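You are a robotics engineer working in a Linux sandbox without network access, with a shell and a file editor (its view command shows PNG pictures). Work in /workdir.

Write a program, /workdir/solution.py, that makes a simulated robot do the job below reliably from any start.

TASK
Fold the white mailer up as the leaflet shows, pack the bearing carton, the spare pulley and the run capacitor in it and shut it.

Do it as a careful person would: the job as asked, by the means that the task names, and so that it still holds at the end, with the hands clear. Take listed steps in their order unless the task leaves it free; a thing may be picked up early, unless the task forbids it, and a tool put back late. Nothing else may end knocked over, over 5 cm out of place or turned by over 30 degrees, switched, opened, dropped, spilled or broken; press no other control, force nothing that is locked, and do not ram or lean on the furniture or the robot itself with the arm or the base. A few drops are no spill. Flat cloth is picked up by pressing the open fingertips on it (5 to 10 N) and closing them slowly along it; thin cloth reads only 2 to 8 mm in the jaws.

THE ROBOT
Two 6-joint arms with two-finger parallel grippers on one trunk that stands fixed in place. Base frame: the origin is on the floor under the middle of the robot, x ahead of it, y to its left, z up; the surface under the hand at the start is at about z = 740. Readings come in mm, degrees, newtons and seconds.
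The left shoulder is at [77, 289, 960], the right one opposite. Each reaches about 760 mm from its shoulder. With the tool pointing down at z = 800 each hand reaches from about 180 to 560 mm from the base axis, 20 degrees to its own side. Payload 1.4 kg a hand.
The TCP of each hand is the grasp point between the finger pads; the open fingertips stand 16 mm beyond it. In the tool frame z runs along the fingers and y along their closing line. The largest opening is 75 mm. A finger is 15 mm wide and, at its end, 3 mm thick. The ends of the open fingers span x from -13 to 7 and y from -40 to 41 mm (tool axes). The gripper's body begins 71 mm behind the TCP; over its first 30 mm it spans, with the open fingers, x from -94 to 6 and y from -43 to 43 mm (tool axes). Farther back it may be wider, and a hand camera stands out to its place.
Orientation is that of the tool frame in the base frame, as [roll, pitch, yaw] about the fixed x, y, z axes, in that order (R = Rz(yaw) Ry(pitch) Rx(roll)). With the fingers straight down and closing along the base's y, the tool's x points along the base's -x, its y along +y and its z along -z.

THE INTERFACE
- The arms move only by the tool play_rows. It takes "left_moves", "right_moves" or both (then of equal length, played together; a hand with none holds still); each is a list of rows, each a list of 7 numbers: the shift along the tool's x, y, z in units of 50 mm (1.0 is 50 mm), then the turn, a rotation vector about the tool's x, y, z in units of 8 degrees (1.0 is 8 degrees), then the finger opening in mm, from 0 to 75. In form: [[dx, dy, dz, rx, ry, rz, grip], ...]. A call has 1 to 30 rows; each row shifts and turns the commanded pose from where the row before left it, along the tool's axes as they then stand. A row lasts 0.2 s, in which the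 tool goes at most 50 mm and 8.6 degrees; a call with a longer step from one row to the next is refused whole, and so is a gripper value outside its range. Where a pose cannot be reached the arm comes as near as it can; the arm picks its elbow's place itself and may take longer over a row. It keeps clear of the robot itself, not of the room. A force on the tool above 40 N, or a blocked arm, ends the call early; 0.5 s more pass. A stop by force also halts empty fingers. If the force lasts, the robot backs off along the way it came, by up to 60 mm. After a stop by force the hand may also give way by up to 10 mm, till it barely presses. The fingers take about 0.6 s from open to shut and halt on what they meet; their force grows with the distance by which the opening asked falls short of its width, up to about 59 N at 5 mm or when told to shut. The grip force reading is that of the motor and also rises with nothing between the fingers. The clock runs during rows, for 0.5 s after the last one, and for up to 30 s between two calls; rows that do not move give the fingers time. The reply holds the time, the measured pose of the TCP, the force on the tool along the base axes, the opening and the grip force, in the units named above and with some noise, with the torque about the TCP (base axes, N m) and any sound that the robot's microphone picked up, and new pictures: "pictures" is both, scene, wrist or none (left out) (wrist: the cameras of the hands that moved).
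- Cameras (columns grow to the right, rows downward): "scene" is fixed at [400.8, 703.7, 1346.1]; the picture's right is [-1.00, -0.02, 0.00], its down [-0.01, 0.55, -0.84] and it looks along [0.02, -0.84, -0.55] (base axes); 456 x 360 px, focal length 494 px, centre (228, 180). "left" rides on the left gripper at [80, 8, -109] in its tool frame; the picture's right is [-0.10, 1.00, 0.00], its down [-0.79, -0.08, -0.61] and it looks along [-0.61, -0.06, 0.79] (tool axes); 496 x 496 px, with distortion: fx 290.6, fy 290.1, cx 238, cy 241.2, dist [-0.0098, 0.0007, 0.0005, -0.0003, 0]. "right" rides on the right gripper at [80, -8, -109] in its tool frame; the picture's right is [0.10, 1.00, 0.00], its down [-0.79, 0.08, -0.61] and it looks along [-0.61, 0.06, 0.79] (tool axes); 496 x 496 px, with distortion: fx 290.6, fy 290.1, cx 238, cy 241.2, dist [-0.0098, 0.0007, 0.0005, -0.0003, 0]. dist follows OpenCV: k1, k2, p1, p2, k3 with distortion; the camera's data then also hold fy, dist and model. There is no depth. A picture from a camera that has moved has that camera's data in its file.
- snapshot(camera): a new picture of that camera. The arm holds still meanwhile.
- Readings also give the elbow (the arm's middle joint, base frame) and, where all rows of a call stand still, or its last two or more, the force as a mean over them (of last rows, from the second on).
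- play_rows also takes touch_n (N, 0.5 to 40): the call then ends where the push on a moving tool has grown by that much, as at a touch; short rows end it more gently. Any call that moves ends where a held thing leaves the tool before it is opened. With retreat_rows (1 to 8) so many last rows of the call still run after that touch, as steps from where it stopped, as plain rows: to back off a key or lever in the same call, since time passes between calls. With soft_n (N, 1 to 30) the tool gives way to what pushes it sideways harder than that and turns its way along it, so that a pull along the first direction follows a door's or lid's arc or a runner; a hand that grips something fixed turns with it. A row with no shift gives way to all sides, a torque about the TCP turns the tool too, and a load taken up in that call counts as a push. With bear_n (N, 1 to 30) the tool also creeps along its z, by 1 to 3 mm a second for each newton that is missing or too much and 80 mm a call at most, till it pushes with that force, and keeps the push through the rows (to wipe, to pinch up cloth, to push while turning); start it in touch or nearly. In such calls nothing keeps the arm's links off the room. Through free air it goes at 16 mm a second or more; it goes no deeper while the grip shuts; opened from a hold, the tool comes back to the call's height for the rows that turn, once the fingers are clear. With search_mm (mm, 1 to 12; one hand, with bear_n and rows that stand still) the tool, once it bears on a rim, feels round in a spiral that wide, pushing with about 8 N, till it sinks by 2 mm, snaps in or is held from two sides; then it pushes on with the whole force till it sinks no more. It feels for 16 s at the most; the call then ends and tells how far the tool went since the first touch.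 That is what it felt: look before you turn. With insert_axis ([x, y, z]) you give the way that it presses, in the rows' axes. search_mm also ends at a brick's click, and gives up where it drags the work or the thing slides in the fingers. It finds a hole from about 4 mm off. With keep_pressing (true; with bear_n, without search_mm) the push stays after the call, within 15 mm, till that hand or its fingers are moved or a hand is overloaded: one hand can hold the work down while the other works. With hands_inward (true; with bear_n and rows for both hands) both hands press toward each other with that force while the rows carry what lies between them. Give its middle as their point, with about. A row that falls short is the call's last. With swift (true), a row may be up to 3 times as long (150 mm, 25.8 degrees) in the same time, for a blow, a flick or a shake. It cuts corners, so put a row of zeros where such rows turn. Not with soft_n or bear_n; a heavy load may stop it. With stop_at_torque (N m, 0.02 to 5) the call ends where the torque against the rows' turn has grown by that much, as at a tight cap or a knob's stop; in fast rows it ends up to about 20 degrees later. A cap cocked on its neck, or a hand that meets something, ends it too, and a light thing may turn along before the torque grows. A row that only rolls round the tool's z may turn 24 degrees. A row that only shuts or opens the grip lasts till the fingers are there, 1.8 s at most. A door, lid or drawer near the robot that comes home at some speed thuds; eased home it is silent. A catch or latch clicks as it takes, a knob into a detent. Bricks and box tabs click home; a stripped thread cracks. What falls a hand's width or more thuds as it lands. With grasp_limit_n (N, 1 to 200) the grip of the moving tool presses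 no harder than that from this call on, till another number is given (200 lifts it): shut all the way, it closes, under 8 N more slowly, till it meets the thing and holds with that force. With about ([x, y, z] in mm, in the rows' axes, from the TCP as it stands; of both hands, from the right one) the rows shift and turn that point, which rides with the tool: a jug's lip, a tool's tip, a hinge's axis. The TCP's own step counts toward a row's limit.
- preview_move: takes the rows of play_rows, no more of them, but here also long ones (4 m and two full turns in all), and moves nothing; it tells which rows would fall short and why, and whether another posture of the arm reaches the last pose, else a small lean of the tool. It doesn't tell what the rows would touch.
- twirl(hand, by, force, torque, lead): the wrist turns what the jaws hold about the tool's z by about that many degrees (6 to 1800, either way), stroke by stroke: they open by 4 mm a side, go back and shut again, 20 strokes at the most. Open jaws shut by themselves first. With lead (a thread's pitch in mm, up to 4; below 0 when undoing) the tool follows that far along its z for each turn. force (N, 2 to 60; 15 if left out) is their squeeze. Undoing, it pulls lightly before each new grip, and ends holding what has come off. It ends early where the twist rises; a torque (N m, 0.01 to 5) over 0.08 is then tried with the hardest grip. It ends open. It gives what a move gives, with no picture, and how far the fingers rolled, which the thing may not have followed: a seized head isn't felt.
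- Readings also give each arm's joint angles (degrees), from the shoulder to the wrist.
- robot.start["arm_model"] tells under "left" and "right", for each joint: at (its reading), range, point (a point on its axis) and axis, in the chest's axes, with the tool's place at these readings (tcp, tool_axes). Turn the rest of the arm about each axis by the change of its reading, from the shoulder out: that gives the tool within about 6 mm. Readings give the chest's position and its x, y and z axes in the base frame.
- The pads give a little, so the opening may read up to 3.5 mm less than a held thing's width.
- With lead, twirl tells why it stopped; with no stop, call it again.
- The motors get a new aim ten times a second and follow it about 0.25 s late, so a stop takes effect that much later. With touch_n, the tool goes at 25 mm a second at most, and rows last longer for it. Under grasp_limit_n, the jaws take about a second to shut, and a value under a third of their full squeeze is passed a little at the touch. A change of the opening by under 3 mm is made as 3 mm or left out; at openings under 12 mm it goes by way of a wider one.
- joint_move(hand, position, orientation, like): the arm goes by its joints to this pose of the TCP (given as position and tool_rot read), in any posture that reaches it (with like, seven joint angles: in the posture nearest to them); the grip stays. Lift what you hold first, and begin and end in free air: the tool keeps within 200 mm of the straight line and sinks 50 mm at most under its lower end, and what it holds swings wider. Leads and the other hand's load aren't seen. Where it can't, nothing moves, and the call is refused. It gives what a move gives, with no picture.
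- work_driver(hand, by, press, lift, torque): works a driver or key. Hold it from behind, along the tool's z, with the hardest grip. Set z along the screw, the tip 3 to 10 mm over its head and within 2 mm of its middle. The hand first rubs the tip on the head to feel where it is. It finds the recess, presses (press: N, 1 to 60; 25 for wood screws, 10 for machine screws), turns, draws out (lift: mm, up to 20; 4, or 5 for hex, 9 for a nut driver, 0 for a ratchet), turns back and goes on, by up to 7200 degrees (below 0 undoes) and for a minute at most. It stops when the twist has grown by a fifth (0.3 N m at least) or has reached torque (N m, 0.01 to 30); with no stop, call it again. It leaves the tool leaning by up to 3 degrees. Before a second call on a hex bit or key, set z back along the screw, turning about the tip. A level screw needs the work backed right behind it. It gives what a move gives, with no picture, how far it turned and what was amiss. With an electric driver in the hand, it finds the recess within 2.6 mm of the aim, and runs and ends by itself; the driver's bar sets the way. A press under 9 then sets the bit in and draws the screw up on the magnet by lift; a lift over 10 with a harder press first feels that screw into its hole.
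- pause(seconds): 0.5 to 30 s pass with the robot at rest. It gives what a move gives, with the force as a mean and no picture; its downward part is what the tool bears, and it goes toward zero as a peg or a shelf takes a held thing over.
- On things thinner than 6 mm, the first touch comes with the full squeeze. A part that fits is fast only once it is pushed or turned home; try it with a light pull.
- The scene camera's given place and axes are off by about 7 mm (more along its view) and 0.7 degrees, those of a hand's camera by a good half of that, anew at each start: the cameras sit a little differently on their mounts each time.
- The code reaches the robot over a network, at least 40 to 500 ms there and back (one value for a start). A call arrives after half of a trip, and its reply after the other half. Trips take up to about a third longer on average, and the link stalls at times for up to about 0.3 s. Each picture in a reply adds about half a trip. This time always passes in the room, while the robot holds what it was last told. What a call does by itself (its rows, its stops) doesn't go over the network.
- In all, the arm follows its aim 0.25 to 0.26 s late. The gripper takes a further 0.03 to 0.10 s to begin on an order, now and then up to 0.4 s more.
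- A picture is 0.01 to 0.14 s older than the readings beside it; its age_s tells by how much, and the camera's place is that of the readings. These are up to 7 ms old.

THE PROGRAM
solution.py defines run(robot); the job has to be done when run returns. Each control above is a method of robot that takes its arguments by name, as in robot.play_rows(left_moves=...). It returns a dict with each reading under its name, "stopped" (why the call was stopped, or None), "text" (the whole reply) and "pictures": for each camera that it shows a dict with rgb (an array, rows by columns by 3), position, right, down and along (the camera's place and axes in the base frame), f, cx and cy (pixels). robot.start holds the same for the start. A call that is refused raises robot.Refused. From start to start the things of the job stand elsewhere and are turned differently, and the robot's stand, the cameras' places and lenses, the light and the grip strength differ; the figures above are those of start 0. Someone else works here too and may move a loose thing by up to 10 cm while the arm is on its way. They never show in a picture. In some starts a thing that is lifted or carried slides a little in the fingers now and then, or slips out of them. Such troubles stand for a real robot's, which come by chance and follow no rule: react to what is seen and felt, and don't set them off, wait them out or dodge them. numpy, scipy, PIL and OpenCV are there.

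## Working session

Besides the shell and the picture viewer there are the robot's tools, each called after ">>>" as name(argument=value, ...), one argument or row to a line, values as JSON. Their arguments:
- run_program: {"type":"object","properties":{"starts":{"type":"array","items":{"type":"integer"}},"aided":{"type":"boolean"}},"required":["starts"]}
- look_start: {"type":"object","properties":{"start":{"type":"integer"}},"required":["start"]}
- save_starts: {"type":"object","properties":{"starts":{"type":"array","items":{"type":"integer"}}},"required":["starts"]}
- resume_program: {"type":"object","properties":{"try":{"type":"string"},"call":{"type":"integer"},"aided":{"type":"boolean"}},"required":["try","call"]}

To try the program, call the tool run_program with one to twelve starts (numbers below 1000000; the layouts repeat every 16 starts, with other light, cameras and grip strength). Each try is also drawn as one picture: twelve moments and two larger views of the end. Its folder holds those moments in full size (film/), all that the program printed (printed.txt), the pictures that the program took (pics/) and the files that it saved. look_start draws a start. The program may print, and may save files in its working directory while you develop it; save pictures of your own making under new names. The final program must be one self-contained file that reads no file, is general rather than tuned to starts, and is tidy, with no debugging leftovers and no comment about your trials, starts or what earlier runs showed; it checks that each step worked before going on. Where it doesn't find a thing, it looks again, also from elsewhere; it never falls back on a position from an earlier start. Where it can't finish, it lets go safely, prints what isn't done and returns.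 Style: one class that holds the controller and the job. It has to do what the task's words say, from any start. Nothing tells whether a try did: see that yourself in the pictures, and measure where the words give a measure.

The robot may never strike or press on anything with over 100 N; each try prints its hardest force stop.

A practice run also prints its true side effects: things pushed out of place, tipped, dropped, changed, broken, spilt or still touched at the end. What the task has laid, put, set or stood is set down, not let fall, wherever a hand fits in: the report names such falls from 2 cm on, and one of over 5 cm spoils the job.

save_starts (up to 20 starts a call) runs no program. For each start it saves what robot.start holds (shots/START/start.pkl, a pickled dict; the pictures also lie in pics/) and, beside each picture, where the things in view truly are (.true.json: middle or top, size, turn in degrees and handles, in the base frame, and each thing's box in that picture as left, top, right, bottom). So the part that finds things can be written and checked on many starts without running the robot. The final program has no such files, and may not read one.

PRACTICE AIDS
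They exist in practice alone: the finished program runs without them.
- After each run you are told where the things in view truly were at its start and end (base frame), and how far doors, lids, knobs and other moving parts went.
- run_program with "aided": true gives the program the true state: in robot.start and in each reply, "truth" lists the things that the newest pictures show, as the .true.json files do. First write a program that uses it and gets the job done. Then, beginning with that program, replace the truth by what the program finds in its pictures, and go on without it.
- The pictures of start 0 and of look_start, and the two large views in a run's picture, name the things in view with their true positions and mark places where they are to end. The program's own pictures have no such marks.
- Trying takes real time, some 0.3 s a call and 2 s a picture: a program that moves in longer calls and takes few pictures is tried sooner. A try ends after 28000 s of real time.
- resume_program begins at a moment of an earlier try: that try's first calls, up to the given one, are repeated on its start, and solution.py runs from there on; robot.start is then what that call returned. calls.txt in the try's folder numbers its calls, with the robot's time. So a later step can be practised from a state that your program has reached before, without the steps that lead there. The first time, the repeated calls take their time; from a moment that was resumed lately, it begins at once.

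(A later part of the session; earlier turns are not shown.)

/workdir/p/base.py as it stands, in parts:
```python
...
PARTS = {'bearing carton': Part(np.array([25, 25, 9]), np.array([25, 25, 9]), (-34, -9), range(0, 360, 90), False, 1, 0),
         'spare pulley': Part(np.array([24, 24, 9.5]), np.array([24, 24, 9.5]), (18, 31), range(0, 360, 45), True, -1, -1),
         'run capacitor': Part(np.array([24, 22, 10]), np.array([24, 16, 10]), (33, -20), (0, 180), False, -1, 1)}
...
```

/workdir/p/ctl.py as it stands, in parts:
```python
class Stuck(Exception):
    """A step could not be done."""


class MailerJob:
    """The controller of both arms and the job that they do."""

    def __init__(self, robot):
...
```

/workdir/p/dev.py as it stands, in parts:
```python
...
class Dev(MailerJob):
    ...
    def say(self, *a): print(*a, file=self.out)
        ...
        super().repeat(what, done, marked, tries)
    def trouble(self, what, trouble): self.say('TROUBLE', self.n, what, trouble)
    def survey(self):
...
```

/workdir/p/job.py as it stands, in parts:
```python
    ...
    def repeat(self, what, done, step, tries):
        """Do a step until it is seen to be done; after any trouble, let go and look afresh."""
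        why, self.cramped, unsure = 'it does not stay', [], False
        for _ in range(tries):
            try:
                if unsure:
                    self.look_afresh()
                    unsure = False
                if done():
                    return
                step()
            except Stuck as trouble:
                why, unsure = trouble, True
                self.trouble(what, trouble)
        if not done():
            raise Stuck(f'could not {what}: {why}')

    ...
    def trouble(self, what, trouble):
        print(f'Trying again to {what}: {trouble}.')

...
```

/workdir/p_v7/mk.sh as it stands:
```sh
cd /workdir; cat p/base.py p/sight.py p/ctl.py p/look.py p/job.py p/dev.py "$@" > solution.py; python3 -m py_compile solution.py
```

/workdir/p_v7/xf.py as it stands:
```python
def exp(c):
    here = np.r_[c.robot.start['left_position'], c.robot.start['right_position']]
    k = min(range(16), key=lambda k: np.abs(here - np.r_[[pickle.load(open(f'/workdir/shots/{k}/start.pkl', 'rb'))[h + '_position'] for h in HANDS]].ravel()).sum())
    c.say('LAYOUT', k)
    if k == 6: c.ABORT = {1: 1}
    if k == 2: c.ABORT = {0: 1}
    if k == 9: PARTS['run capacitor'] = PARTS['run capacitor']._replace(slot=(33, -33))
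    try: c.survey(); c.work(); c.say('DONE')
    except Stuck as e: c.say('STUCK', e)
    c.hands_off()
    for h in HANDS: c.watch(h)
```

```bash
cd /workdir && sleep 45; tail -n 2 w/dryall.out; grep -h TROUBLE runs/05[789]*/out.txt | sed 's/TROUBLE [0-9]* //' | sort | uniq -c | sort -rn; cat p/off.py
```

```text
14 ok 401 drag s 698>501 slide[340,-180,-148] TROUBLE tilt the back wall up: no room lifting slide[348,-180,-156] slide[364,-195,-144] drag b 538>537 slide[348,-165,-92] TROUBLE make the second side wall: no room rolling slide[388,-150,-96] drag r 618>499 | r:lifting-1 r:rolling-8
15 ok 349 slide[332,60,-73] TROUBLE tilt the back wall up: no room lifting drag s 490>443 slide[364,150,-48] drag r 364>353 slide[388,210,-80] slide[396,135,-84] | r:lifting-8
     16 fold the right back ear the right arm is stopped on its way
     15 pack the parts the spare pulley is not where it was
     10 shut the lid the right hand has no room
     10 shut the lid the left hand has no room
      8 make the first side wall the mailer is not recognised
      7 tilt the back wall up the right arm is stopped on its way
      7 make the first side wall the left arm is stopped on its way
      6 make the second side wall the right flap did not roll over
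      6 make the first side wall the left hand has no room
      4 fold the left back ear the right hand has no room
      3 make the first side wall the right hand has no room
      2 tilt the back wall up the right hand has no room
      2 tilt the back wall up the left hand has no room
      2 pack the parts the left arm is stopped on its way
      1 raise the front wall the left hand has no room
      1 pack the parts the run capacitor was not caught
      1 pack the parts the run capacitor is not where it was
      1 pack the parts the right hand finds no free way
      1 make the second side wall the right arm is stopped on its way
      1 make the second side wall the mailer is not recognised
      1 make the second side wall forced
      1 make the first side wall the spare pulley was not caught
      1 make the first side wall the right flap did not roll over
      1 make the first side wall the left flap did not roll over
      1 make the first side wall the bearing carton was not caught
      1 make the first side wall forced
      1 fold the left back ear the spare pulley was not caught
import sys,os,time,glob
exec(''.join(open('/workdir/p/'+f).read() for f in('base.py','sight.py','ctl.py','look.py','job.py','dev.py')))
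def truth(k):
    T={}
    for f in glob.glob(f'/workdir/shots/{k}/**/*.true.json',recursive=True): T.update(things(json.load(open(f))))
    return T
def start(k): return pickle.load(open(f'/workdir/shots/{k}/start.pkl','rb'))
class Off(Dev):
    """runs the planners without a robot: moves are taken as done"""
    def __init__(s,k,quiet=False,routes=True):
        s.quiet=quiet; s.routes=routes; s.n=0; s.t0=time.time(); s.seen=[]; s.rooms=[]; s.notes=[]; s.plans=[]; s.arrows=[]; s.T={}; s.pics=[]
        if isinstance(k,(str,dict)): s.load(k); s.reply={}; return
        MailerJob.__init__(s,SimpleNamespace(start=start(k))); T=truth(k); s.shape=true_shape(T,FLAT,(0,0,0)); s.shape.update(dict.fromkeys(CREASES,0.0))
        s.true_room(k,T)
        for n in PARTS: s.note_part(n,np.r_[T[n]['centre'][:2],TABLE+PARTS[n].half[2]],T[n]['yaw'])
        for h in HANDS: s.watch(h)
    def true_room(s,k,T):
        r=Room(*pickle.load(open('/workdir/w/rooms.pkl','rb'))[k]); r=r._replace(right=min(r.right,r.left+975))
        global find_room
        old=find_room; find_room=lambda *a: r; s.note_room([]); find_room=old
    def say(s,*a):
        if not s.quiet: print(*a)
    def keep(s): pass
    def trouble(s,what,t): s.say('TROUBLE',what,t); s.notes.append(f'TROUBLE {what}: {t}')
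    def here(s,hand,grip=None): return s.key[hand] if grip is None else MailerJob.here(s,hand,grip)
    def play(s,hand,path,again=0,**o):
        s.key[hand]=path[-1]; s.watching[hand]=None; s.n+=1+len(path)//31; return True
    def route(s,hand,goal): return super().route(hand,goal) if s.routes else [goal._replace(force=ZERO,change={},touch=())]
    def squeeze(s,hand,f):
        name=sys._getframe(1).f_code.co_name; s.n+=2
        g={'prise':63,'pick_up':2*PARTS[sys._getframe(1).f_locals.get('part','spare pulley')].half[0]-1.5,'seat_tabs':9,'carry':sys._getframe(1).f_locals.get('width',0)-1.5,'take':sys._getframe(1).f_locals.get('thickness',3)}.get(name,3)
        s.key[hand]=s.key[hand]._replace(grip=g); s.squeezing[hand]=True; s.clicks+=2; return g
    def gap(s,hand): return s.key[hand].grip
    def expect(s,change,spread):
        name=sys._getframe(1).f_code.co_name; change=dict(change)
        if name=='fold_lying':
            for f,a in change.items():
                if a>0: change[f]=(28 if a<27 else 62 if f=='front' else 81)
        if name=='bend_back': change['back']=0.59*sys._getframe(1).f_locals['keys'][-1].change['back']-14
        if name=='raise_front': change.update(front=86)
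        if name=='slide':
            for t in np.linspace(0,1,12):
                sh={**s.shape,**{k:s.shape[k]+(change[k]-s.shape[k])*t for k in PLACE}}
                for n in PARTS:
                    if n in s.blocks and panel_gaps(sh,s.blocks[n][0][None]).min()<28 and 'plough '+n not in s.notes: s.notes.append('plough '+n)
        if name=='fold_round': change={k:94 if 'wing' in k else 85 if 'ear' in k else v for k,v in change.items()}
        if name=='shut_lid': change={k:(91 if v==80 else v) if k=='lid' else v if v==90 else 56 if s.shape['tuck']>30 else 40 for k,v in change.items()}
        super().expect(change,spread)
    def observe(s,hand,*needed):
        s.doubt=dict.fromkeys(FLAT,1.0); s.seen_from[hand]=s.key[hand]; s.n+=2; s.seen.append((dict(s.key),dict(s.shape)))
    def search(s): pass
    def all_inside(s): s.look_over(s.on('floor',ZERO),0,0); return True
    def view(s,*a): return None
    def look_over(s,*a): return MailerJob.look_over(s,*a)
    def slide(s,place): s.notes.append('slide'+str(np.round(place).astype(int).tolist()).replace(' ','')); s.plans.append(s.shaped(dict(zip(PLACE,place)))); return super().slide(place)
    def drag(s,part,goal,*x):
        a=s.blocks[part][0]; s.notes.append(f'drag {part[0]} {reach(a):.0f}>{reach(goal):.0f}'); s.arrows.append((a,goal)); h='' if s.free_lines(part,goal[None],0)[0] else 'HOP'; r=super().drag(part,goal,*x); s.notes[-1]+=h+('' if r else 'NO'); return r
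    def why(s,move,values):
        hand=move.hand
        for k in move.make(*values):
            b=arm_balls(hand,k.p,k.R,k.grip); P,r=b[:,:3],b[:,3]; card=panel_gaps(s.shaped(k.change),P)-r; t=P[:,2]-r-TABLE; touch=(*move.touch,*k.touch)
            for n in touch:
                if n=='table' or n in INDEX: (t if n=='table' else card[INDEX[n]])[:FINGERS]=99
            i,j=np.unravel_index(card.argmin(),card.shape); q,room=s.aim(hand,k); o=s.arm(OTHER[hand])
            G={f'{short(list(PANELS)[i])}/b{j-FINGERS}':card.min(),'table':t.min(),'plank':(block_gaps(P,*PLANK)-r).min()-8,'arm':(cdist(P,o[:,:3])-r[:,None]-o[:,3]).min()-25,**{n[:4]:(block_gaps(P,*B)-r).min() for n,B in s.blocks.items() if n not in touch}}
            if room<3 or min(G.values())<3: print('    ',q.round(),f'room {room:.0f}',{n:round(g) for n,g in G.items() if g<6})
    def choose(s,move,avoid=NOTHING):
        name=move.make.__qualname__.split('.')[1]; other=np.vstack([s.arm(OTHER[move.hand]),avoid]); best=s.plan(move,other=other)
        if best[1]<2: best=min(best,s.plan(move,300,other))
        if name=='go_look' and best[1]<0 and len(avoid): s.notes.append('farpark'); raise Stuck('park')
        if name!='go_look' or best[1]<0: s.rooms.append((move.hand[0]+':'+name,round(best[1])))
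        if name!='go_look': s.say('  plan',move.hand[0],name,np.array(best[:2]),best[2][0],np.array(best[2][1:]))
        if best[1]<1 and not s.quiet: s.why(move,best[2])
        if best[1]<0 and name!='go_look':
            if move.touch: s.cramped.append((move,s.spot()))
            raise Stuck('no room '+name)
        return best[2]
def draw(scenes,views=((-60,30),(30,25)),size=330,f='/workdir/w/v.png',scale=0.62):
    ims=[]
    for keys,shape in scenes:
      for az,el in views:
        im=np.full((size,size,3),235,'u1'); az=az+shape['yaw']; d=np.array([cos(el)*cos(az),cos(el)*sin(az),sin(el)]); r=unit(cross(UP,d)); u=cross(d,r); c=np.array([shape['x'],shape['y'],830])
        pr=lambda P:np.c_[(P-c)@r*scale+size/2,-(P-c)@u*scale+size/2]; L=[]
        for n,P in PANELS.items():
            R,t=frame(shape,n); W=np.c_[P.outline,np.zeros(len(P.outline))]@R.T+t; L.append(((W.mean(0)-c)@d-(500 if W[:,2].max()<750 else 0),'p',W,int(170+70*abs(R[:,2]@unit([.3,.5,.8])))))
        for h,k in keys.items():
            for i,b in enumerate(arm_balls(h,k.p,k.R,k.grip)): L.append(((b[:3]-c)@d,'b',b,(200,60,60) if i==FINGERS+11 else (70,70,160) if h=='left' else (60,130,60)))
        for _,t,W,col in sorted(L,key=lambda x:x[0]):
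            if t=='p': Q=pr(W).round().astype('i4'); cv2.fillPoly(im,[Q],(col,col,col-25)); cv2.polylines(im,[Q],True,(90,60,20),1)
            else: q=tuple(pr(W[None,:3])[0].round().astype(int).tolist()); cv2.circle(im,q,max(1,int(W[3]*scale)),col,-1); cv2.circle(im,q,max(1,int(W[3]*scale)),(20,20,20),1)
        ims.append(im)
    mosaic(ims,4,f)
def mosaic(ims,k=3,f='/workdir/w/v.png'):
    k=min(k,len(ims)); ims=list(ims)
    while len(ims)%k: ims.append(ims[0]*0)
    cv2.imwrite(f,np.vstack([np.hstack(ims[i:i+k]) for i in range(0,len(ims),k)])[...,::-1])
def plan_view(c,shapes=(),label='',sc=0.27,extra=()):
    im=np.full((int(1000*sc),int(1450*sc),3),255,'u1'); pr=lambda P:np.c_[(650-np.atleast_2d(P)[:,1])*sc,(900-np.atleast_2d(P)[:,0])*sc].round().astype('i4'); r=c.room
    rect=lambda o,R,x0,x1,y0,y1:pr(o+np.array([(x0,y0,0),(x1,y0,0),(x1,y1,0),(x0,y1,0)])@R.T)
    cv2.fillPoly(im,[rect(r.origin,r.R,r.left,r.right,r.front,r.back)],(240,220,180))
    for n,(o,R,h) in c.blocks.items(): cv2.fillPoly(im,[rect(o,R,-h[0],h[0],-h[1],h[1])],{'l':(200,200,200),'s':(60,60,60),'r':(0,150,0)}.get(n[0],(0,0,255) if n in PARTS else (170,190,255)))
    for sh,col in zip([c.shape,*shapes],[(120,120,120),(255,0,0),(0,160,0)]):
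        for n,P in PANELS.items(): R,t=frame(sh,n); cv2.polylines(im,[pr(P.outline@R[:,:2].T+t)],True,col,1)
    for h in HANDS: cv2.circle(im,tuple(pr(SHOULDER[h])[0].tolist()),4,(0,0,0),-1); cv2.circle(im,tuple(pr(SHOULDER[h])[0].tolist()),int(520*sc),(150,150,255),1)
    for a,b in extra: cv2.arrowedLine(im,tuple(pr(a)[0].tolist()),tuple(pr(b)[0].tolist()),(200,0,200),1)
    cv2.putText(im,label,(3,14),0,0.45,(0,0,0),1); cv2.rectangle(im,(0,0),(im.shape[1]-1,im.shape[0]-1),(0,0,0)); return im
def overlay(view,shape,k=1.3):
    im=view.lens['rgb'].copy(); im[view.robot<400]=im[view.robot<400]//2+np.array([60,0,60],'u1'); im=cv2.resize(im,None,fx=k,fy=k); e=edges(shape,view)
    for p,f in zip(e.pixel,e.faint): cv2.circle(im,tuple(np.rint((p+.5)*k-.5).astype(int).tolist()),1,(0,90,255) if f else (255,0,0),-1)
    if view.camera!='scene': im=im[::-1,::-1][int(100*k):]
    return cv2.resize(np.ascontiguousarray(im),(int(496*k),int(396*k)))
def view_of(p):
    balls=[arm_balls(h,*p['arms'][h][:3]) for h in HANDS]+[body_balls(h,p['arms'][h][3]) for h in HANDS]
    return make_view(p['camera'],p['lens'],p['q'],p['t'],p['R'],p['spread'],np.vstack(balls),p['tint'])
```

```bash
cd /workdir && python3 - <<'E'
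import re
s=open('p/job.py').read()
s=s.replace("""            except Stuck as trouble:
                why, unsure = trouble, True""","""            except TROUBLES as trouble:
                why, unsure = trouble, True""")
s=s.replace("""        except Stuck as trouble:
            print(f'Not done:""","""        except TROUBLES as trouble:
            print(f'Not done:""")
open('p/job.py','w').write(s)
s=open('p/ctl.py').read()
s=s.replace('''    """A step could not be done."""

''','''    """A step could not be done."""


TROUBLES = (Stuck, ValueError)  # a fit that has nothing to go by raises ValueError

''',1)
open('p/ctl.py','w').write(s)
s=open('p/dev.py').read()
s=s.replace("""    def trouble(self, what, trouble): self.say('TROUBLE', self.n, what, trouble)""","""    def trouble(self, what, trouble): self.say('TROUBLE', self.n, what, trouble, '' if isinstance(trouble, Stuck) else traceback.format_exc()[-700:])""")
open('p/dev.py','w').write(s)
s=open('p/xf.py').read()
s=s.replace("    if k == 6: c.ABORT = {1: 1}\n","").replace("    if k == 9: PARTS['run capacitor'] = PARTS['run capacitor']._replace(slot=(33, -33))\n","    if k == 9: PARTS['run capacitor'] = PARTS['run capacitor']._replace(slot=(33, -37))\n")
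open('p/xf.py','w').write(s)
E
head -12 p/ctl.py; cat p/xf.py; cp -r p p_v8; sh p/mk.sh p/xf.py
```

```text
class Stuck(Exception):
    """A step could not be done."""


TROUBLES = (Stuck, ValueError)  # a fit that has nothing to go by raises ValueError


class MailerJob:
    """The controller of both arms and the job that they do."""

    def __init__(self, robot):
def exp(c):
    here = np.r_[c.robot.start['left_position'], c.robot.start['right_position']]
    k = min(range(16), key=lambda k: np.abs(here - np.r_[[pickle.load(open(f'/workdir/shots/{k}/start.pkl', 'rb'))[h + '_position'] for h in HANDS]].ravel()).sum())
    c.say('LAYOUT', k)
    if k == 2: c.ABORT = {0: 1}
    if k == 9: PARTS['run capacitor'] = PARTS['run capacitor']._replace(slot=(33, -37))
    try: c.survey(); c.work(); c.say('DONE')
    except Stuck as e: c.say('STUCK', e)
    c.hands_off()
    for h in HANDS: c.watch(h)
```

>>> run_program(
  starts=[22,28,18,57,52,60,47,56,62,37,45,39],
  aided=true,
)

```text
start 22: the program ran to its end; ended at 1572 s after 619 calls; force stops 1, the hardest at 40 N; side effects: none; picture: runs/060_start22/film.png
truly, at the start (base frame, mm): white mailer middle [330.0, -189.0, 741.0], turned -158.0 degrees; bearing carton middle [659.0, -232.0, 749.0], turned -117.0 degrees; white mailer inside top [332.0, -193.0, 743.0], turned -158.0 degrees; spare pulley middle [633.0, -75.0, 749.0], turned -42.0 degrees; run capacitor middle [514.0, 59.0, 750.0], turned 7.0 degrees; white mailer back wall middle [364.0, -273.0, 741.0], turned to -0.0 degrees (shut 90.0, open 0.0); white mailer right back ear middle [256.0, -316.0, 741.0], turned to 0.0 degrees (shut 90.0, open 0.0); white mailer right outer wall middle [214.0, -237.0, 741.0],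 turned to -0.0 degrees (shut 90.0, open 0.0); white mailer right wall top middle [182.0, -250.0, 741.0], turned to 0.0 degrees (shut 90.0, open 0.0); white mailer front wall middle [296.0, -106.0, 741.0], turned to 0.0 degrees (shut 90.0, open 0.0); white mailer lid middle [398.0, -355.0, 741.0], turned to -0.0 degrees (shut 90.0, open 0.0); white mailer right front ear middle [189.0, -151.0, 741.0], turned to -0.0 degrees (shut 90.0, open 0.0); white mailer right lid wing middle [301.0, -396.0, 741.0], turned to 0.0 degrees (shut 90.0, open 0.0); white mailer left back ear middle [471.0, -228.0, 741.0], turned to 0.0 degrees (shut 90.0, open 0.0); white mailer left outer wall middle [446.0, -142.0, 741.0], turned to -0.0 degrees (shut 90.0, open 0.0); white mailer left lid wing middle [496.0, -316.0, 741.0], turned to 0.0 degrees (shut 90.0, open 0.0)
truly, at the end (base frame, mm): white mailer right wall top middle [353.0, -246.0, 804.0], turned to 92.9 degrees (shut 90.0, open 0.0); white mailer right outer wall middle [353.0, -249.0, 773.0], turned to 89.6 degrees (shut 90.0, open 0.0); white mailer right lid wing middle [357.0, -234.0, 779.0], turned to 98.7 degrees (shut 90.0, open 0.0); white mailer left wall top middle [396.0, -70.0, 804.0], turned to 90.9 degrees (shut 90.0, open 0.0); white mailer right inner wall middle [354.0, -242.0, 773.0], turned to 86.5 degrees (shut 90.0, open 0.0); white mailer left outer wall middle [396.0, -67.0, 773.0], turned to 89.6 degrees (shut 90.0, open 0.0); white mailer left lid wing middle [394.0, -80.0, 779.0], turned to 94.6 degrees (shut 90.0, open 0.0); white mailer lid middle [375.0, -158.0, 802.0], turned to 91.1 degrees (shut 90.0, open 0.0); white mailer left inner wall middle [395.0, -74.0, 773.0], turned to 88.4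 degrees (shut 90.0, open 0.0); white mailer front wall middle [317.0, -144.0, 773.0], turned to 89.2 degrees (shut 90.0, open 0.0); white mailer tuck flap middle [320.0, -145.0, 772.0], turned to 88.5 degrees (shut 90.0, open 0.0); white mailer back wall middle [431.0, -172.0, 773.0], turned to 91.2 degrees (shut 90.0, open 0.0); leaflet middle [600.0, -515.0, 883.0], turned -138.0 degrees
truly, parts that move: white mailer back wall turns from 90 (shut) to 0 (open) degrees: -0 at the start, -0.3 to 91.2 on the way, 91.2 at the end; white mailer right back ear turns from 90 (shut) to 0 (open) degrees: 0 at the start, 0 to 155.8 on the way, 89.5 at the end; white mailer right outer wall turns from 90 (shut) to 0 (open) degrees: -0 at the start, -0 to 90.4 on the way, 89.6 at the end; white mailer right wall top turns from 90 (shut) to 0 (open) degrees: 0 at the start, -0.1 to 98.3 on the way, 92.9 at the end; white mailer front wall turns from 90 (shut) to 0 (open) degrees: 0 at the start, 0 to 148.4 on the way, 89.2 at the end; white mailer lid turns from 90 (shut) to 0 (open) degrees: -0 at the start, -3.9 to 91.2 on the way, 91.1 at the end; white mailer right front ear turns from 90 (shut) to 0 (open) degrees: -0 at the start, -24.3 to 165.8 on the way, 89.5 at the end; white mailer right lid wing turns from 90 (shut) to 0 (open) degrees: 0 at the start, 0 to 172 on the way, 98.7 at the end

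start 28: the program ran to its end; ended at 1524 s after 655 calls; force stops 1, the hardest at 40 N; side effects: none; picture: runs/060_start28/film.png
truly, at the start (base frame, mm): white mailer middle [271.0, 70.0, 741.0], turned -61.0 degrees; bearing carton middle [360.0, 411.0, 749.0], turned 175.0 degrees; white mailer inside top [275.0, 72.0, 743.0], turned -61.0 degrees; spare pulley middle [433.0, 299.0, 749.0], turned -64.0 degrees; run capacitor middle [277.0, 454.0, 750.0], turned -36.0 degrees; white mailer front wall middle [192.0, 27.0, 741.0], turned to 0.0 degrees (shut 90.0, open 0.0); white mailer right outer wall middle [332.0, -39.0, 741.0], turned to -0.0 degrees (shut 90.0, open 0.0); white mailer back wall middle [351.0, 114.0, 741.0], turned to -0.0 degrees (shut 90.0, open 0.0); white mailer right front ear middle [249.0, -74.0, 741.0], turned to -0.0 degrees (shut 90.0, open 0.0); white mailer right wall top middle [348.0, -70.0, 741.0], turned to 0.0 degrees (shut 90.0, open 0.0); white mailer right back ear middle [405.0, 12.0, 741.0], turned to 0.0 degrees (shut 90.0, open 0.0); white mailer left outer wall middle [211.0, 180.0, 741.0], turned to -0.0 degrees (shut 90.0, open 0.0); white mailer left front ear middle [137.0, 129.0, 741.0], turned to -0.0 degrees (shut 90.0, open 0.0); white mailer left back ear middle [293.0, 215.0, 741.0], turned to 0.0 degrees (shut 90.0, open 0.0); white mailer right inner wall middle [365.0, -100.0, 741.0], turned to 0.0 degrees (shut 90.0, open 0.0); white mailer left wall top middle [194.0, 210.0, 741.0], turned to 0.0 degrees (shut 90.0, open 0.0)
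truly, at the end (base frame, mm): white mailer middle [388.0, 137.0, 741.0], turned -81.0 degrees; white mailer left wall top middle [374.0, 226.0, 804.0], turned to 92.5 degrees (shut 90.0, open 0.0); white mailer left front ear middle [342.0, 221.0, 772.0], turned to 89.5 degrees (shut 90.0, open 0.0); white mailer left outer wall middle [374.0, 230.0, 773.0], turned to 89.6 degrees (shut 90.0, open 0.0); white mailer left lid wing middle [376.0, 217.0, 779.0], turned to 92.8 degrees (shut 90.0, open 0.0); white mailer left inner wall middle [375.0, 223.0, 773.0], turned to 86.8 degrees (shut 90.0, open 0.0); white mailer right wall top middle [402.0, 48.0, 804.0], turned to 90.4 degrees (shut 90.0, open 0.0); white mailer lid middle [389.0, 137.0, 802.0], turned to 91.1 degrees (shut 90.0, open 0.0); white mailer front wall middle [330.0, 128.0, 773.0], turned to 89.2 degrees (shut 90.0, open 0.0); white mailer right outer wall middle [403.0, 45.0, 773.0], turned to 89.6 degrees (shut 90.0, open 0.0); white mailer right lid wing middle [401.0, 57.0, 779.0], turned to 90.7 degrees (shut 90.0, open 0.0); white mailer tuck flap middle [333.0, 129.0, 772.0], turned to 88.5 degrees (shut 90.0, open 0.0); white mailer right inner wall middle [402.0, 52.0, 773.0], turned to 88.9 degrees (shut 90.0, open 0.0); white mailer back wall middle [446.0, 146.0, 773.0], turned to 91.2 degrees (shut 90.0, open 0.0); leaflet middle [696.0, 115.0, 883.0], turned -91.0 degrees
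truly, parts that move: white mailer front wall turns from 90 (shut) to 0 (open) degrees: 0 at the start, 0 to 148.6 on the way, 89.2 at the end; white mailer right outer wall turns from 90 (shut) to 0 (open) degrees: -0 at the start, -1.1 to 90.9 on the way, 89.6 at the end; white mailer back wall turns from 90 (shut) to 0 (open) degrees: -0 at the start, -0.1 to 91.3 on the way, 91.2 at the end; white mailer right front ear turns from 90 (shut) to 0 (open) degrees: -0 at the start, -25.8 to 154.3 on the way, 89.5 at the end; white mailer right wall top turns from 90 (shut) to 0 (open) degrees: 0 at the start, 0 to 98.5 on the way, 90.4 at the end; white mailer right back ear turns from 90 (shut) to 0 (open) degrees: 0 at the start, 0 to 158.1 on the way, 89.5 at the end; white mailer left outer wall turns from 90 (shut) to 0 (open) degrees: -0 at the start, -0 to 90.4 on the way, 89.6 at the end; white mailer left front ear turns from 90 (shut) to 0 (open) degrees: -0 at the start, -25.8 to 161.4 on the way, 89.5 at the end

start 18: the program ran to its end; ended at 1816 s after 756 calls; force stops 1, the hardest at 40 N; side effects: none; picture: runs/060_start18/film.png
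truly, at the start (base frame, mm): white mailer middle [320.0, -343.0, 741.0], turned -118.0 degrees; bearing carton middle [552.0, -261.0, 749.0], turned 9.0 degrees; white mailer inside top [323.0, -345.0, 743.0], turned -118.0 degrees; spare pulley middle [681.0, -288.0, 749.0], turned -32.0 degrees; run capacitor middle [576.0, 7.0, 750.0], turned -114.0 degrees; white mailer left front ear middle [295.0, -198.0, 741.0], turned to -0.0 degrees (shut 90.0, open 0.0); white mailer front wall middle [240.0, -301.0, 741.0], turned to 0.0 degrees (shut 90.0, open 0.0); white mailer left inner wall middle [410.0, -171.0, 741.0], turned to 0.0 degrees (shut 90.0, open 0.0); white mailer left wall top middle [394.0, -201.0, 741.0], turned to 0.0 degrees (shut 90.0, open 0.0); white mailer left outer wall middle [378.0, -232.0, 741.0], turned to -0.0 degrees (shut 90.0, open 0.0); white mailer right front ear middle [186.0, -404.0, 741.0], turned to -0.0 degrees (shut 90.0, open 0.0); white mailer back wall middle [400.0, -385.0, 741.0], turned to -0.0 degrees (shut 90.0, open 0.0); white mailer right outer wall middle [261.0, -453.0, 741.0], turned to -0.0 degrees (shut 90.0, open 0.0); white mailer left back ear middle [453.0, -282.0, 741.0], turned to 0.0 degrees (shut 90.0, open 0.0); white mailer right wall top middle [245.0, -484.0, 741.0], turned to 0.0 degrees (shut 90.0, open 0.0); white mailer right back ear middle [344.0, -487.0, 741.0], turned to 0.0 degrees (shut 90.0, open 0.0)
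truly, at the end (base frame, mm): white mailer middle [399.0, -225.0, 741.0], turned -91.0 degrees; bearing carton middle [622.0, -145.0, 749.0], turned 21.0 degrees; white mailer inside top [403.0, -225.0, 743.0], turned -91.0 degrees; spare pulley middle [655.0, -292.0, 749.0], turned -34.0 degrees; run capacitor middle [576.0, 7.0, 750.0], turned -114.0 degrees; white mailer right front ear middle [360.0, -315.0, 775.0], turned to 89.0 degrees (shut 90.0, open 0.0); white mailer front wall middle [335.0, -224.0, 772.0], turned to 81.4 degrees (shut 90.0, open 0.0); white mailer right outer wall middle [397.0, -350.0, 742.0], turned to 0.1 degrees (shut 90.0, open 0.0); white mailer right wall top middle [397.0, -385.0, 742.0], turned to 0.0 degrees (shut 90.0, open 0.0); white mailer right back ear middle [459.0, -320.0, 781.0], turned to 81.9 degrees (shut 90.0, open 0.0); white mailer right inner wall middle [396.0, -419.0, 742.0], turned to -0.0 degrees (shut 90.0, open 0.0); white mailer left inner wall middle [401.0, -102.0, 828.0], turned to 7.8 degrees (shut 90.0, open 0.0); white mailer left wall top middle [401.0, -94.0, 795.0], turned to 45.4 degrees (shut 90.0, open 0.0); white mailer right lid wing middle [542.0, -332.0, 827.0], turned to -0.9 degrees (shut 90.0, open 0.0); white mailer left front ear middle [362.0, -130.0, 775.0], turned to 80.4 degrees (shut 90.0, open 0.0); white mailer left outer wall middle [400.0, -112.0, 767.0], turned to 52.3 degrees (shut 90.0, open 0.0)
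truly, parts that move: white mailer left front ear turns from 90 (shut) to 0 (open) degrees: -0 at the start, -27.5 to 147.2 on the way, 80.4 at the end; white mailer front wall turns from 90 (shut) to 0 (open) degrees: 0 at the start, 0 to 149.1 on the way, 81.4 at the end; white mailer left inner wall turns from 90 (shut) to 0 (open) degrees: 0 at the start, -0.1 to 13.7 on the way, 7.8 at the end; white mailer left wall top turns from 90 (shut) to 0 (open) degrees: 0 at the start, -0.1 to 80.9 on the way, 45.4 at the end; white mailer left outer wall turns from 90 (shut) to 0 (open) degrees: -0 at the start, -0.7 to 92.2 on the way, 52.3 at the end; white mailer right front ear turns from 90 (shut) to 0 (open) degrees: -0 at the start, -27.5 to 164.4 on the way, 89 at the end; white mailer back wall turns from 90 (shut) to 0 (open) degrees: -0 at the start, -0.1 to 90.9 on the way, 46.1 at the end; white mailer right outer wall turns from 90 (shut) to 0 (open) degrees: -0 at the start, -0 to 7 on the way, 0.1 at the end

start 57: the program ran to its end; ended at 2201 s after 814 calls; force stops 2, the hardest at 40 N; side effects: none; picture: runs/060_start57/film.png
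truly, at the start (base frame, mm): white mailer middle [326.0, -196.0, 741.0], turned -162.0 degrees; bearing carton middle [663.0, -6.0, 749.0], turned -21.0 degrees; white mailer inside top [327.0, -199.0, 743.0], turned -162.0 degrees; spare pulley middle [735.0, -198.0, 749.0], turned 52.0 degrees; run capacitor middle [614.0, 66.0, 750.0], turned -118.0 degrees; white mailer back wall middle [353.0, -282.0, 741.0], turned to -0.0 degrees (shut 90.0, open 0.0); white mailer right back ear middle [242.0, -316.0, 741.0], turned to 0.0 degrees (shut 90.0, open 0.0); white mailer right outer wall middle [207.0, -234.0, 741.0], turned to -0.0 degrees (shut 90.0, open 0.0); white mailer front wall middle [298.0, -110.0, 741.0], turned to 0.0 degrees (shut 90.0, open 0.0); white mailer right wall top middle [173.0, -245.0, 741.0], turned to 0.0 degrees (shut 90.0, open 0.0); white mailer lid middle [381.0, -366.0, 741.0], turned to -0.0 degrees (shut 90.0, open 0.0); white mailer left back ear middle [463.0, -245.0, 741.0], turned to 0.0 degrees (shut 90.0, open 0.0); white mailer right front ear middle [188.0, -146.0, 741.0], turned to -0.0 degrees (shut 90.0, open 0.0); white mailer left outer wall middle [444.0, -157.0, 741.0], turned to -0.0 degrees (shut 90.0, open 0.0); white mailer right lid wing middle [281.0, -399.0, 741.0], turned to 0.0 degrees (shut 90.0, open 0.0); white mailer right inner wall middle [141.0, -255.0, 741.0], turned to 0.0 degrees (shut 90.0, open 0.0)
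truly, at the end (base frame, mm): white mailer right wall top middle [387.0, -241.0, 804.0], turned to 92.4 degrees (shut 90.0, open 0.0); white mailer right outer wall middle [386.0, -244.0, 773.0], turned to 89.6 degrees (shut 90.0, open 0.0); white mailer right lid wing middle [390.0, -233.0, 779.0], turned to 90.8 degrees (shut 90.0, open 0.0); white mailer left wall top middle [434.0, -67.0, 805.0], turned to 90.4 degrees (shut 90.0, open 0.0); white mailer right inner wall middle [388.0, -238.0, 773.0], turned to 86.9 degrees (shut 90.0, open 0.0); white mailer left outer wall middle [435.0, -64.0, 773.0], turned to 89.6 degrees (shut 90.0, open 0.0); white mailer left lid wing middle [432.0, -76.0, 779.0], turned to 93.1 degrees (shut 90.0, open 0.0); white mailer left inner wall middle [433.0, -71.0, 773.0], turned to 89.0 degrees (shut 90.0, open 0.0); white mailer lid middle [411.0, -154.0, 802.0], turned to 91.1 degrees (shut 90.0, open 0.0); white mailer front wall middle [353.0, -139.0, 773.0], turned to 89.2 degrees (shut 90.0, open 0.0); white mailer tuck flap middle [356.0, -139.0, 772.0], turned to 88.5 degrees (shut 90.0, open 0.0); white mailer back wall middle [467.0, -169.0, 773.0], turned to 91.2 degrees (shut 90.0, open 0.0); leaflet middle [604.0, -513.0, 883.0], turned -137.0 degrees
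truly, parts that move: white mailer back wall turns from 90 (shut) to 0 (open) degrees: -0 at the start, -0.1 to 91.2 on the way, 91.2 at the end; white mailer right back ear turns from 90 (shut) to 0 (open) degrees: 0 at the start, 0 to 155.1 on the way, 89.5 at the end; white mailer right outer wall turns from 90 (shut) to 0 (open) degrees: -0 at the start, -0 to 90.4 on the way, 89.6 at the end; white mailer front wall turns from 90 (shut) to 0 (open) degrees: 0 at the start, 0 to 149.1 on the way, 89.2 at the end; white mailer right wall top turns from 90 (shut) to 0 (open) degrees: 0 at the start, 0 to 99.5 on the way, 92.4 at the end; white mailer lid turns from 90 (shut) to 0 (open) degrees: -0 at the start, -3.6 to 91.1 on the way, 91.1 at the end; white mailer left back ear turns from 90 (shut) to 0 (open) degrees: 0 at the start, 0 to 156.8 on the way, 89.5 at the end; white mailer right front ear turns from 90 (shut) to 0 (open) degrees: -0 at the start, -26.5 to 158.3 on the way, 89.5 at the end

start 52: the program ran to its end; ended at 1523 s after 495 calls; force stops 0; side effects: none; picture: runs/060_start52/film.png
truly, at the start (base frame, mm): white mailer middle [317.0, 68.0, 741.0], turned -61.0 degrees; bearing carton middle [414.0, 365.0, 749.0], turned -73.0 degrees; white mailer inside top [320.0, 70.0, 743.0], turned -61.0 degrees; spare pulley middle [397.0, 460.0, 749.0], turned -124.0 degrees; run capacitor middle [531.0, 350.0, 750.0], turned 167.0 degrees; white mailer front wall middle [238.0, 23.0, 741.0], turned to 0.0 degrees (shut 90.0, open 0.0); white mailer right front ear middle [296.0, -77.0, 741.0], turned to -0.0 degrees (shut 90.0, open 0.0); white mailer right outer wall middle [378.0, -41.0, 741.0], turned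 to -0.0 degrees (shut 90.0, open 0.0); white mailer left front ear middle [182.0, 125.0, 741.0], turned to -0.0 degrees (shut 90.0, open 0.0); white mailer left outer wall middle [255.0, 176.0, 741.0], turned to -0.0 degrees (shut 90.0, open 0.0); white mailer back wall middle [396.0, 112.0, 741.0], turned to -0.0 degrees (shut 90.0, open 0.0); white mailer left inner wall middle [221.0, 237.0, 741.0], turned to 0.0 degrees (shut 90.0, open 0.0); white mailer right wall top middle [395.0, -72.0, 741.0], turned to 0.0 degrees (shut 90.0, open 0.0); white mailer left wall top middle [238.0, 207.0, 741.0], turned to 0.0 degrees (shut 90.0, open 0.0); white mailer right back ear middle [452.0, 10.0, 741.0], turned to 0.0 degrees (shut 90.0, open 0.0); white mailer left back ear middle [337.0, 213.0, 741.0], turned to 0.0 degrees (shut 90.0, open 0.0)
truly, at the end (base frame, mm): white mailer middle [345.0, 278.0, 774.0], turned -94.0 degrees; bearing carton middle [240.0, 494.0, 749.0], turned -40.0 degrees; white mailer inside top [349.0, 277.0, 773.0], turned -94.0 degrees; spare pulley middle [417.0, 521.0, 749.0], turned -119.0 degrees; run capacitor middle [490.0, 478.0, 750.0], turned -177.0 degrees; white mailer front wall middle [306.0, 280.0, 835.0], turned to 76.0 degrees (shut 90.0, open 0.0); white mailer left front ear middle [337.0, 370.0, 826.0], turned to 85.3 degrees (shut 90.0, open 0.0); white mailer right front ear middle [323.0, 185.0, 826.0], turned to 80.7 degrees (shut 90.0, open 0.0); white mailer left outer wall middle [354.0, 402.0, 774.0], turned to -0.1 degrees (shut 90.0, open 0.0); white mailer left wall top middle [357.0, 437.0, 774.0], turned to -0.3 degrees (shut 90.0, open 0.0); white mailer right wall top middle [365.0, 144.0, 818.0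], turned to 35.0 degrees (shut 90.0, open 0.0); white mailer left inner wall middle [359.0, 471.0, 774.0], turned to -0.2 degrees (shut 90.0, open 0.0); white mailer right inner wall middle [379.0, 167.0, 837.0], turned to 53.0 degrees (shut 90.0, open 0.0); white mailer left back ear middle [426.0, 367.0, 773.0], turned to 79.5 degrees (shut 90.0, open 0.0); white mailer right outer wall middle [351.0, 164.0, 794.0], turned to 52.5 degrees (shut 90.0, open 0.0); white mailer back wall middle [425.0, 272.0, 748.0], turned to 44.0 degrees (shut 90.0, open 0.0)
truly, parts that move: white mailer front wall turns from 90 (shut) to 0 (open) degrees: 0 at the start, 0 to 148.1 on the way, 76 at the end; white mailer right front ear turns from 90 (shut) to 0 (open) degrees: -0 at the start, -23 to 152.3 on the way, 80.7 at the end; white mailer right outer wall turns from 90 (shut) to 0 (open) degrees: -0 at the start, -1.4 to 93 on the way, 52.5 at the end; white mailer left front ear turns from 90 (shut) to 0 (open) degrees: -0 at the start, -23 to 169 on the way, 85.3 at the end; white mailer left outer wall turns from 90 (shut) to 0 (open) degrees: -0 at the start, -0.1 to 7.1 on the way, -0.1 at the end; white mailer back wall turns from 90 (shut) to 0 (open) degrees: -0 at the start, -0.2 to 88.6 on the way, 44 at the end; white mailer left inner wall turns from 90 (shut) to 0 (open) degrees: 0 at the start, -0.2 to 0 on the way, -0.2 at the end; white mailer right wall top turns from 90 (shut) to 0 (open) degrees: 0 at the start, -0.1 to 77.8 on the way, 35 at the end

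start 60: the program ran to its end; ended at 1850 s after 715 calls; force stops 5, the hardest at 40 N; side effects: none; picture: runs/060_start60/film.png
truly, at the start (base frame, mm): white mailer middle [271.0, 70.0, 741.0], turned -61.0 degrees; bearing carton middle [360.0, 411.0, 749.0], turned 175.0 degrees; white mailer inside top [275.0, 72.0, 743.0], turned -61.0 degrees; spare pulley middle [433.0, 299.0, 749.0], turned -64.0 degrees; run capacitor middle [277.0, 454.0, 750.0], turned -36.0 degrees; white mailer front wall middle [192.0, 27.0, 741.0], turned to 0.0 degrees (shut 90.0, open 0.0); white mailer back wall middle [351.0, 114.0, 741.0], turned to -0.0 degrees (shut 90.0, open 0.0); white mailer right outer wall middle [332.0, -39.0, 741.0], turned to -0.0 degrees (shut 90.0, open 0.0); white mailer right front ear middle [249.0, -74.0, 741.0], turned to -0.0 degrees (shut 90.0, open 0.0); white mailer left outer wall middle [211.0, 180.0, 741.0], turned to -0.0 degrees (shut 90.0, open 0.0); white mailer right back ear middle [405.0, 12.0, 741.0], turned to 0.0 degrees (shut 90.0, open 0.0); white mailer right wall top middle [348.0, -70.0, 741.0], turned to 0.0 degrees (shut 90.0, open 0.0); white mailer left front ear middle [137.0, 129.0, 741.0], turned to -0.0 degrees (shut 90.0, open 0.0); white mailer left back ear middle [293.0, 215.0, 741.0], turned to 0.0 degrees (shut 90.0, open 0.0); white mailer left wall top middle [194.0, 210.0, 741.0], turned to 0.0 degrees (shut 90.0, open 0.0); white mailer right inner wall middle [365.0, -100.0, 741.0], turned to 0.0 degrees (shut 90.0, open 0.0)
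truly, at the end (base frame, mm): white mailer middle [376.0, 137.0, 741.0], turned -78.0 degrees; white mailer left wall top middle [358.0, 225.0, 804.0], turned to 92.7 degrees (shut 90.0, open 0.0); white mailer left front ear middle [325.0, 218.0, 772.0], turned to 89.5 degrees (shut 90.0, open 0.0); white mailer left outer wall middle [357.0, 229.0, 773.0], turned to 89.6 degrees (shut 90.0, open 0.0); white mailer left lid wing middle [360.0, 217.0, 779.0], turned to 92.2 degrees (shut 90.0, open 0.0); white mailer left inner wall middle [358.0, 222.0, 773.0], turned to 86.7 degrees (shut 90.0, open 0.0); white mailer right wall top middle [395.0, 49.0, 804.0], turned to 90.7 degrees (shut 90.0, open 0.0); white mailer right outer wall middle [395.0, 45.0, 773.0], turned to 89.6 degrees (shut 90.0, open 0.0); white mailer right lid wing middle [393.0, 57.0, 779.0], turned to 90.4 degrees (shut 90.0, open 0.0); white mailer lid middle [376.0, 137.0, 802.0], turned to 90.9 degrees (shut 90.0, open 0.0); white mailer right inner wall middle [394.0, 52.0, 773.0], turned to 88.7 degrees (shut 90.0, open 0.0); white mailer front wall middle [318.0, 125.0, 773.0], turned to 89.2 degrees (shut 90.0, open 0.0); white mailer tuck flap middle [321.0, 125.0, 772.0], turned to 88.7 degrees (shut 90.0, open 0.0); white mailer back wall middle [433.0, 149.0, 773.0], turned to 91.2 degrees (shut 90.0, open 0.0); leaflet middle [703.0, 114.0, 883.0], turned -90.0 degrees
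truly, parts that move: white mailer front wall turns from 90 (shut) to 0 (open) degrees: 0 at the start, 0 to 149 on the way, 89.2 at the end; white mailer back wall turns from 90 (shut) to 0 (open) degrees: -0 at the start, -0.6 to 91.2 on the way, 91.2 at the end; white mailer right outer wall turns from 90 (shut) to 0 (open) degrees: -0 at the start, -0.6 to 90.5 on the way, 89.6 at the end; white mailer right front ear turns from 90 (shut) to 0 (open) degrees: -0 at the start, -27.3 to 149.8 on the way, 89.5 at the end; white mailer left outer wall turns from 90 (shut) to 0 (open) degrees: -0 at the start, -0 to 90.4 on the way, 89.6 at the end; white mailer right back ear turns from 90 (shut) to 0 (open) degrees: 0 at the start, 0 to 155 on the way, 89.5 at the end; white mailer right wall top turns from 90 (shut) to 0 (open) degrees: 0 at the start, -0.1 to 99.1 on the way, 90.7 at the end; white mailer left front ear turns from 90 (shut) to 0 (open) degrees: -0 at the start, -27.3 to 150.3 on the way, 89.5 at the end

start 47: the program ran to its end; ended at 1725 s after 702 calls; force stops 3, the hardest at 40 N; side effects: none; picture: runs/060_start47/film.png
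truly, at the start (base frame, mm): white mailer middle [285.0, 84.0, 741.0], turned -73.0 degrees; bearing carton middle [498.0, 456.0, 749.0], turned 144.0 degrees; white mailer inside top [289.0, 85.0, 743.0], turned -73.0 degrees; spare pulley middle [502.0, 301.0, 749.0], turned 152.0 degrees; run capacitor middle [323.0, 439.0, 750.0], turned 28.0 degrees; white mailer right outer wall middle [321.0, -36.0, 741.0], turned to -0.0 degrees (shut 90.0, open 0.0); white mailer right front ear middle [234.0, -53.0, 741.0], turned to -0.0 degrees (shut 90.0, open 0.0); white mailer right wall top middle [332.0, -69.0, 741.0], turned to 0.0 degrees (shut 90.0, open 0.0); white mailer front wall middle [199.0, 58.0, 741.0], turned to 0.0 degrees (shut 90.0, open 0.0); white mailer right inner wall middle [341.0, -102.0, 741.0], turned to 0.0 degrees (shut 90.0, open 0.0); white mailer right back ear middle [404.0, -1.0, 741.0], turned to 0.0 degrees (shut 90.0, open 0.0); white mailer back wall middle [372.0, 110.0, 741.0], turned to -0.0 degrees (shut 90.0, open 0.0); white mailer left front ear middle [166.0, 169.0, 741.0], turned to -0.0 degrees (shut 90.0, open 0.0); white mailer left outer wall middle [249.0, 203.0, 741.0], turned to -0.0 degrees (shut 90.0, open 0.0); white mailer left inner wall middle [229.0, 270.0, 741.0], turned to 0.0 degrees (shut 90.0, open 0.0); white mailer right lid wing middle [488.0, 35.0, 741.0], turned to 0.0 degrees (shut 90.0, open 0.0)
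truly, at the end (base frame, mm): white mailer middle [414.0, 139.0, 741.0], turned -81.0 degrees; white mailer left wall top middle [400.0, 228.0, 804.0], turned to 92.6 degrees (shut 90.0, open 0.0); white mailer left front ear middle [367.0, 223.0, 772.0], turned to 89.5 degrees (shut 90.0, open 0.0); white mailer left outer wall middle [400.0, 231.0, 773.0], turned to 89.6 degrees (shut 90.0, open 0.0); white mailer left lid wing middle [402.0, 219.0, 779.0], turned to 93.2 degrees (shut 90.0, open 0.0); white mailer left inner wall middle [401.0, 224.0, 773.0], turned to 86.7 degrees (shut 90.0, open 0.0); white mailer right wall top middle [428.0, 50.0, 804.0], turned to 91.0 degrees (shut 90.0, open 0.0); white mailer lid middle [414.0, 139.0, 802.0], turned to 91.1 degrees (shut 90.0, open 0.0); white mailer front wall middle [355.0, 130.0, 773.0], turned to 89.2 degrees (shut 90.0, open 0.0); white mailer tuck flap middle [358.0, 130.0, 772.0], turned to 88.5 degrees (shut 90.0, open 0.0); white mailer right outer wall middle [428.0, 46.0, 773.0], turned to 89.6 degrees (shut 90.0, open 0.0); white mailer right lid wing middle [427.0, 58.0, 779.0], turned to 90.4 degrees (shut 90.0, open 0.0); white mailer right inner wall middle [427.0, 53.0, 773.0], turned to 88.4 degrees (shut 90.0, open 0.0); white mailer back wall middle [472.0, 148.0, 773.0], turned to 91.2 degrees (shut 90.0, open 0.0); leaflet middle [700.0, 104.0, 883.0], turned -89.0 degrees
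truly, parts that move: white mailer right outer wall turns from 90 (shut) to 0 (open) degrees: -0 at the start, -1.3 to 90.9 on the way, 89.6 at the end; white mailer right front ear turns from 90 (shut) to 0 (open) degrees: -0 at the start, -24.8 to 150.3 on the way, 89.5 at the end; white mailer right wall top turns from 90 (shut) to 0 (open) degrees: 0 at the start, -0.2 to 97.5 on the way, 91 at the end; white mailer front wall turns from 90 (shut) to 0 (open) degrees: 0 at the start, 0 to 148.2 on the way, 89.2 at the end; white mailer right inner wall turns from 90 (shut) to 0 (open) degrees: 0 at the start, -0.1 to 109.4 on the way, 88.4 at the end; white mailer right back ear turns from 90 (shut) to 0 (open) degrees: 0 at the start, 0 to 158.7 on the way, 89.5 at the end; white mailer back wall turns from 90 (shut) to 0 (open) degrees: -0 at the start, -0.1 to 91.2 on the way, 91.2 at the end; white mailer left front ear turns from 90 (shut) to 0 (open) degrees: -0 at the start, -24.8 to 164.7 on the way, 89.5 at the end

start 56: the program ran to its end; ended at 1779 s after 642 calls; force stops 0; side effects: none; picture: runs/060_start56/film.png
truly, at the start (base frame, mm): white mailer middle [431.0, -81.0, 741.0], turned -56.0 degrees; bearing carton middle [383.0, 264.0, 749.0], turned 86.0 degrees; white mailer inside top [434.0, -78.0, 743.0], turned -56.0 degrees; spare pulley middle [598.0, 196.0, 749.0], turned -67.0 degrees; run capacitor middle [282.0, 175.0, 750.0], turned -97.0 degrees; white mailer left inner wall middle [323.0, 81.0, 741.0], turned to 0.0 degrees (shut 90.0, open 0.0); white mailer left wall top middle [342.0, 52.0, 741.0], turned to 0.0 degrees (shut 90.0, open 0.0); white mailer left front ear middle [292.0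, -34.0, 741.0], turned to -0.0 degrees (shut 90.0, open 0.0); white mailer left back ear middle [440.0, 66.0, 741.0], turned to 0.0 degrees (shut 90.0, open 0.0); white mailer front wall middle [356.0, -131.0, 741.0], turned to 0.0 degrees (shut 90.0, open 0.0); white mailer left outer wall middle [361.0, 23.0, 741.0], turned to -0.0 degrees (shut 90.0, open 0.0); white mailer left lid wing middle [522.0, 107.0, 741.0], turned to 0.0 degrees (shut 90.0, open 0.0); white mailer right front ear middle [422.0, -227.0, 741.0], turned to -0.0 degrees (shut 90.0, open 0.0); white mailer back wall middle [506.0, -30.0, 741.0], turned to -0.0 degrees (shut 90.0, open 0.0); white mailer right outer wall middle [501.0, -184.0, 741.0], turned to -0.0 degrees (shut 90.0, open 0.0); white mailer lid middle [580.0, 19.0, 741.0], turned to -0.0 degrees (shut 90.0, open 0.0)
truly, at the end (base frame, mm): white mailer middle [380.0, 160.0, 741.0], turned -81.0 degrees; white mailer left wall top middle [366.0, 250.0, 804.0], turned to 93.0 degrees (shut 90.0, open 0.0); white mailer left front ear middle [334.0, 244.0, 772.0], turned to 89.5 degrees (shut 90.0, open 0.0); white mailer left outer wall middle [366.0, 253.0, 773.0], turned to 89.6 degrees (shut 90.0, open 0.0); white mailer left lid wing middle [368.0, 240.0, 779.0], turned to 93.4 degrees (shut 90.0, open 0.0); white mailer left inner wall middle [367.0, 246.0, 773.0], turned to 86.3 degrees (shut 90.0, open 0.0); white mailer right wall top middle [394.0, 71.0, 804.0], turned to 91.7 degrees (shut 90.0, open 0.0); white mailer lid middle [381.0, 160.0, 802.0], turned to 91.0 degrees (shut 90.0, open 0.0); white mailer right outer wall middle [395.0, 68.0, 773.0], turned to 89.6 degrees (shut 90.0, open 0.0); white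 mailer right lid wing middle [393.0, 80.0, 779.0], turned to 90.3 degrees (shut 90.0, open 0.0); white mailer front wall middle [322.0, 151.0, 773.0], turned to 89.2 degrees (shut 90.0, open 0.0); white mailer tuck flap middle [325.0, 152.0, 772.0], turned to 88.7 degrees (shut 90.0, open 0.0); white mailer right inner wall middle [394.0, 75.0, 773.0], turned to 87.7 degrees (shut 90.0, open 0.0); white mailer back wall middle [438.0, 169.0, 773.0], turned to 91.2 degrees (shut 90.0, open 0.0)
truly, parts that move: white mailer left inner wall turns from 90 (shut) to 0 (open) degrees: 0 at the start, -0.1 to 108.3 on the way, 86.3 at the end; white mailer left wall top turns from 90 (shut) to 0 (open) degrees: 0 at the start, 0 to 98.3 on the way, 93 at the end; white mailer left front ear turns from 90 (shut) to 0 (open) degrees: -0 at the start, -21.6 to 156.9 on the way, 89.5 at the end; white mailer left back ear turns from 90 (shut) to 0 (open) degrees: 0 at the start, 0 to 157.1 on the way, 89.5 at the end; white mailer front wall turns from 90 (shut) to 0 (open) degrees: 0 at the start, 0 to 146.9 on the way, 89.2 at the end; white mailer left outer wall turns from 90 (shut) to 0 (open) degrees: -0 at the start, -0 to 90.4 on the way, 89.6 at the end; white mailer left lid wing turns from 90 (shut) to 0 (open) degrees: 0 at the start, -0.3 to 172 on the way, 93.4 at the end; white mailer right front ear turns from 90 (shut) to 0 (open) degrees: -0 at the start, -21.6 to 148.2 on the way, 89.5 at the end

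start 62: the program ran to its end; ended at 1656 s after 569 calls; force stops 1, the hardest at 40 N; side effects: none; picture: runs/060_start62/film.png
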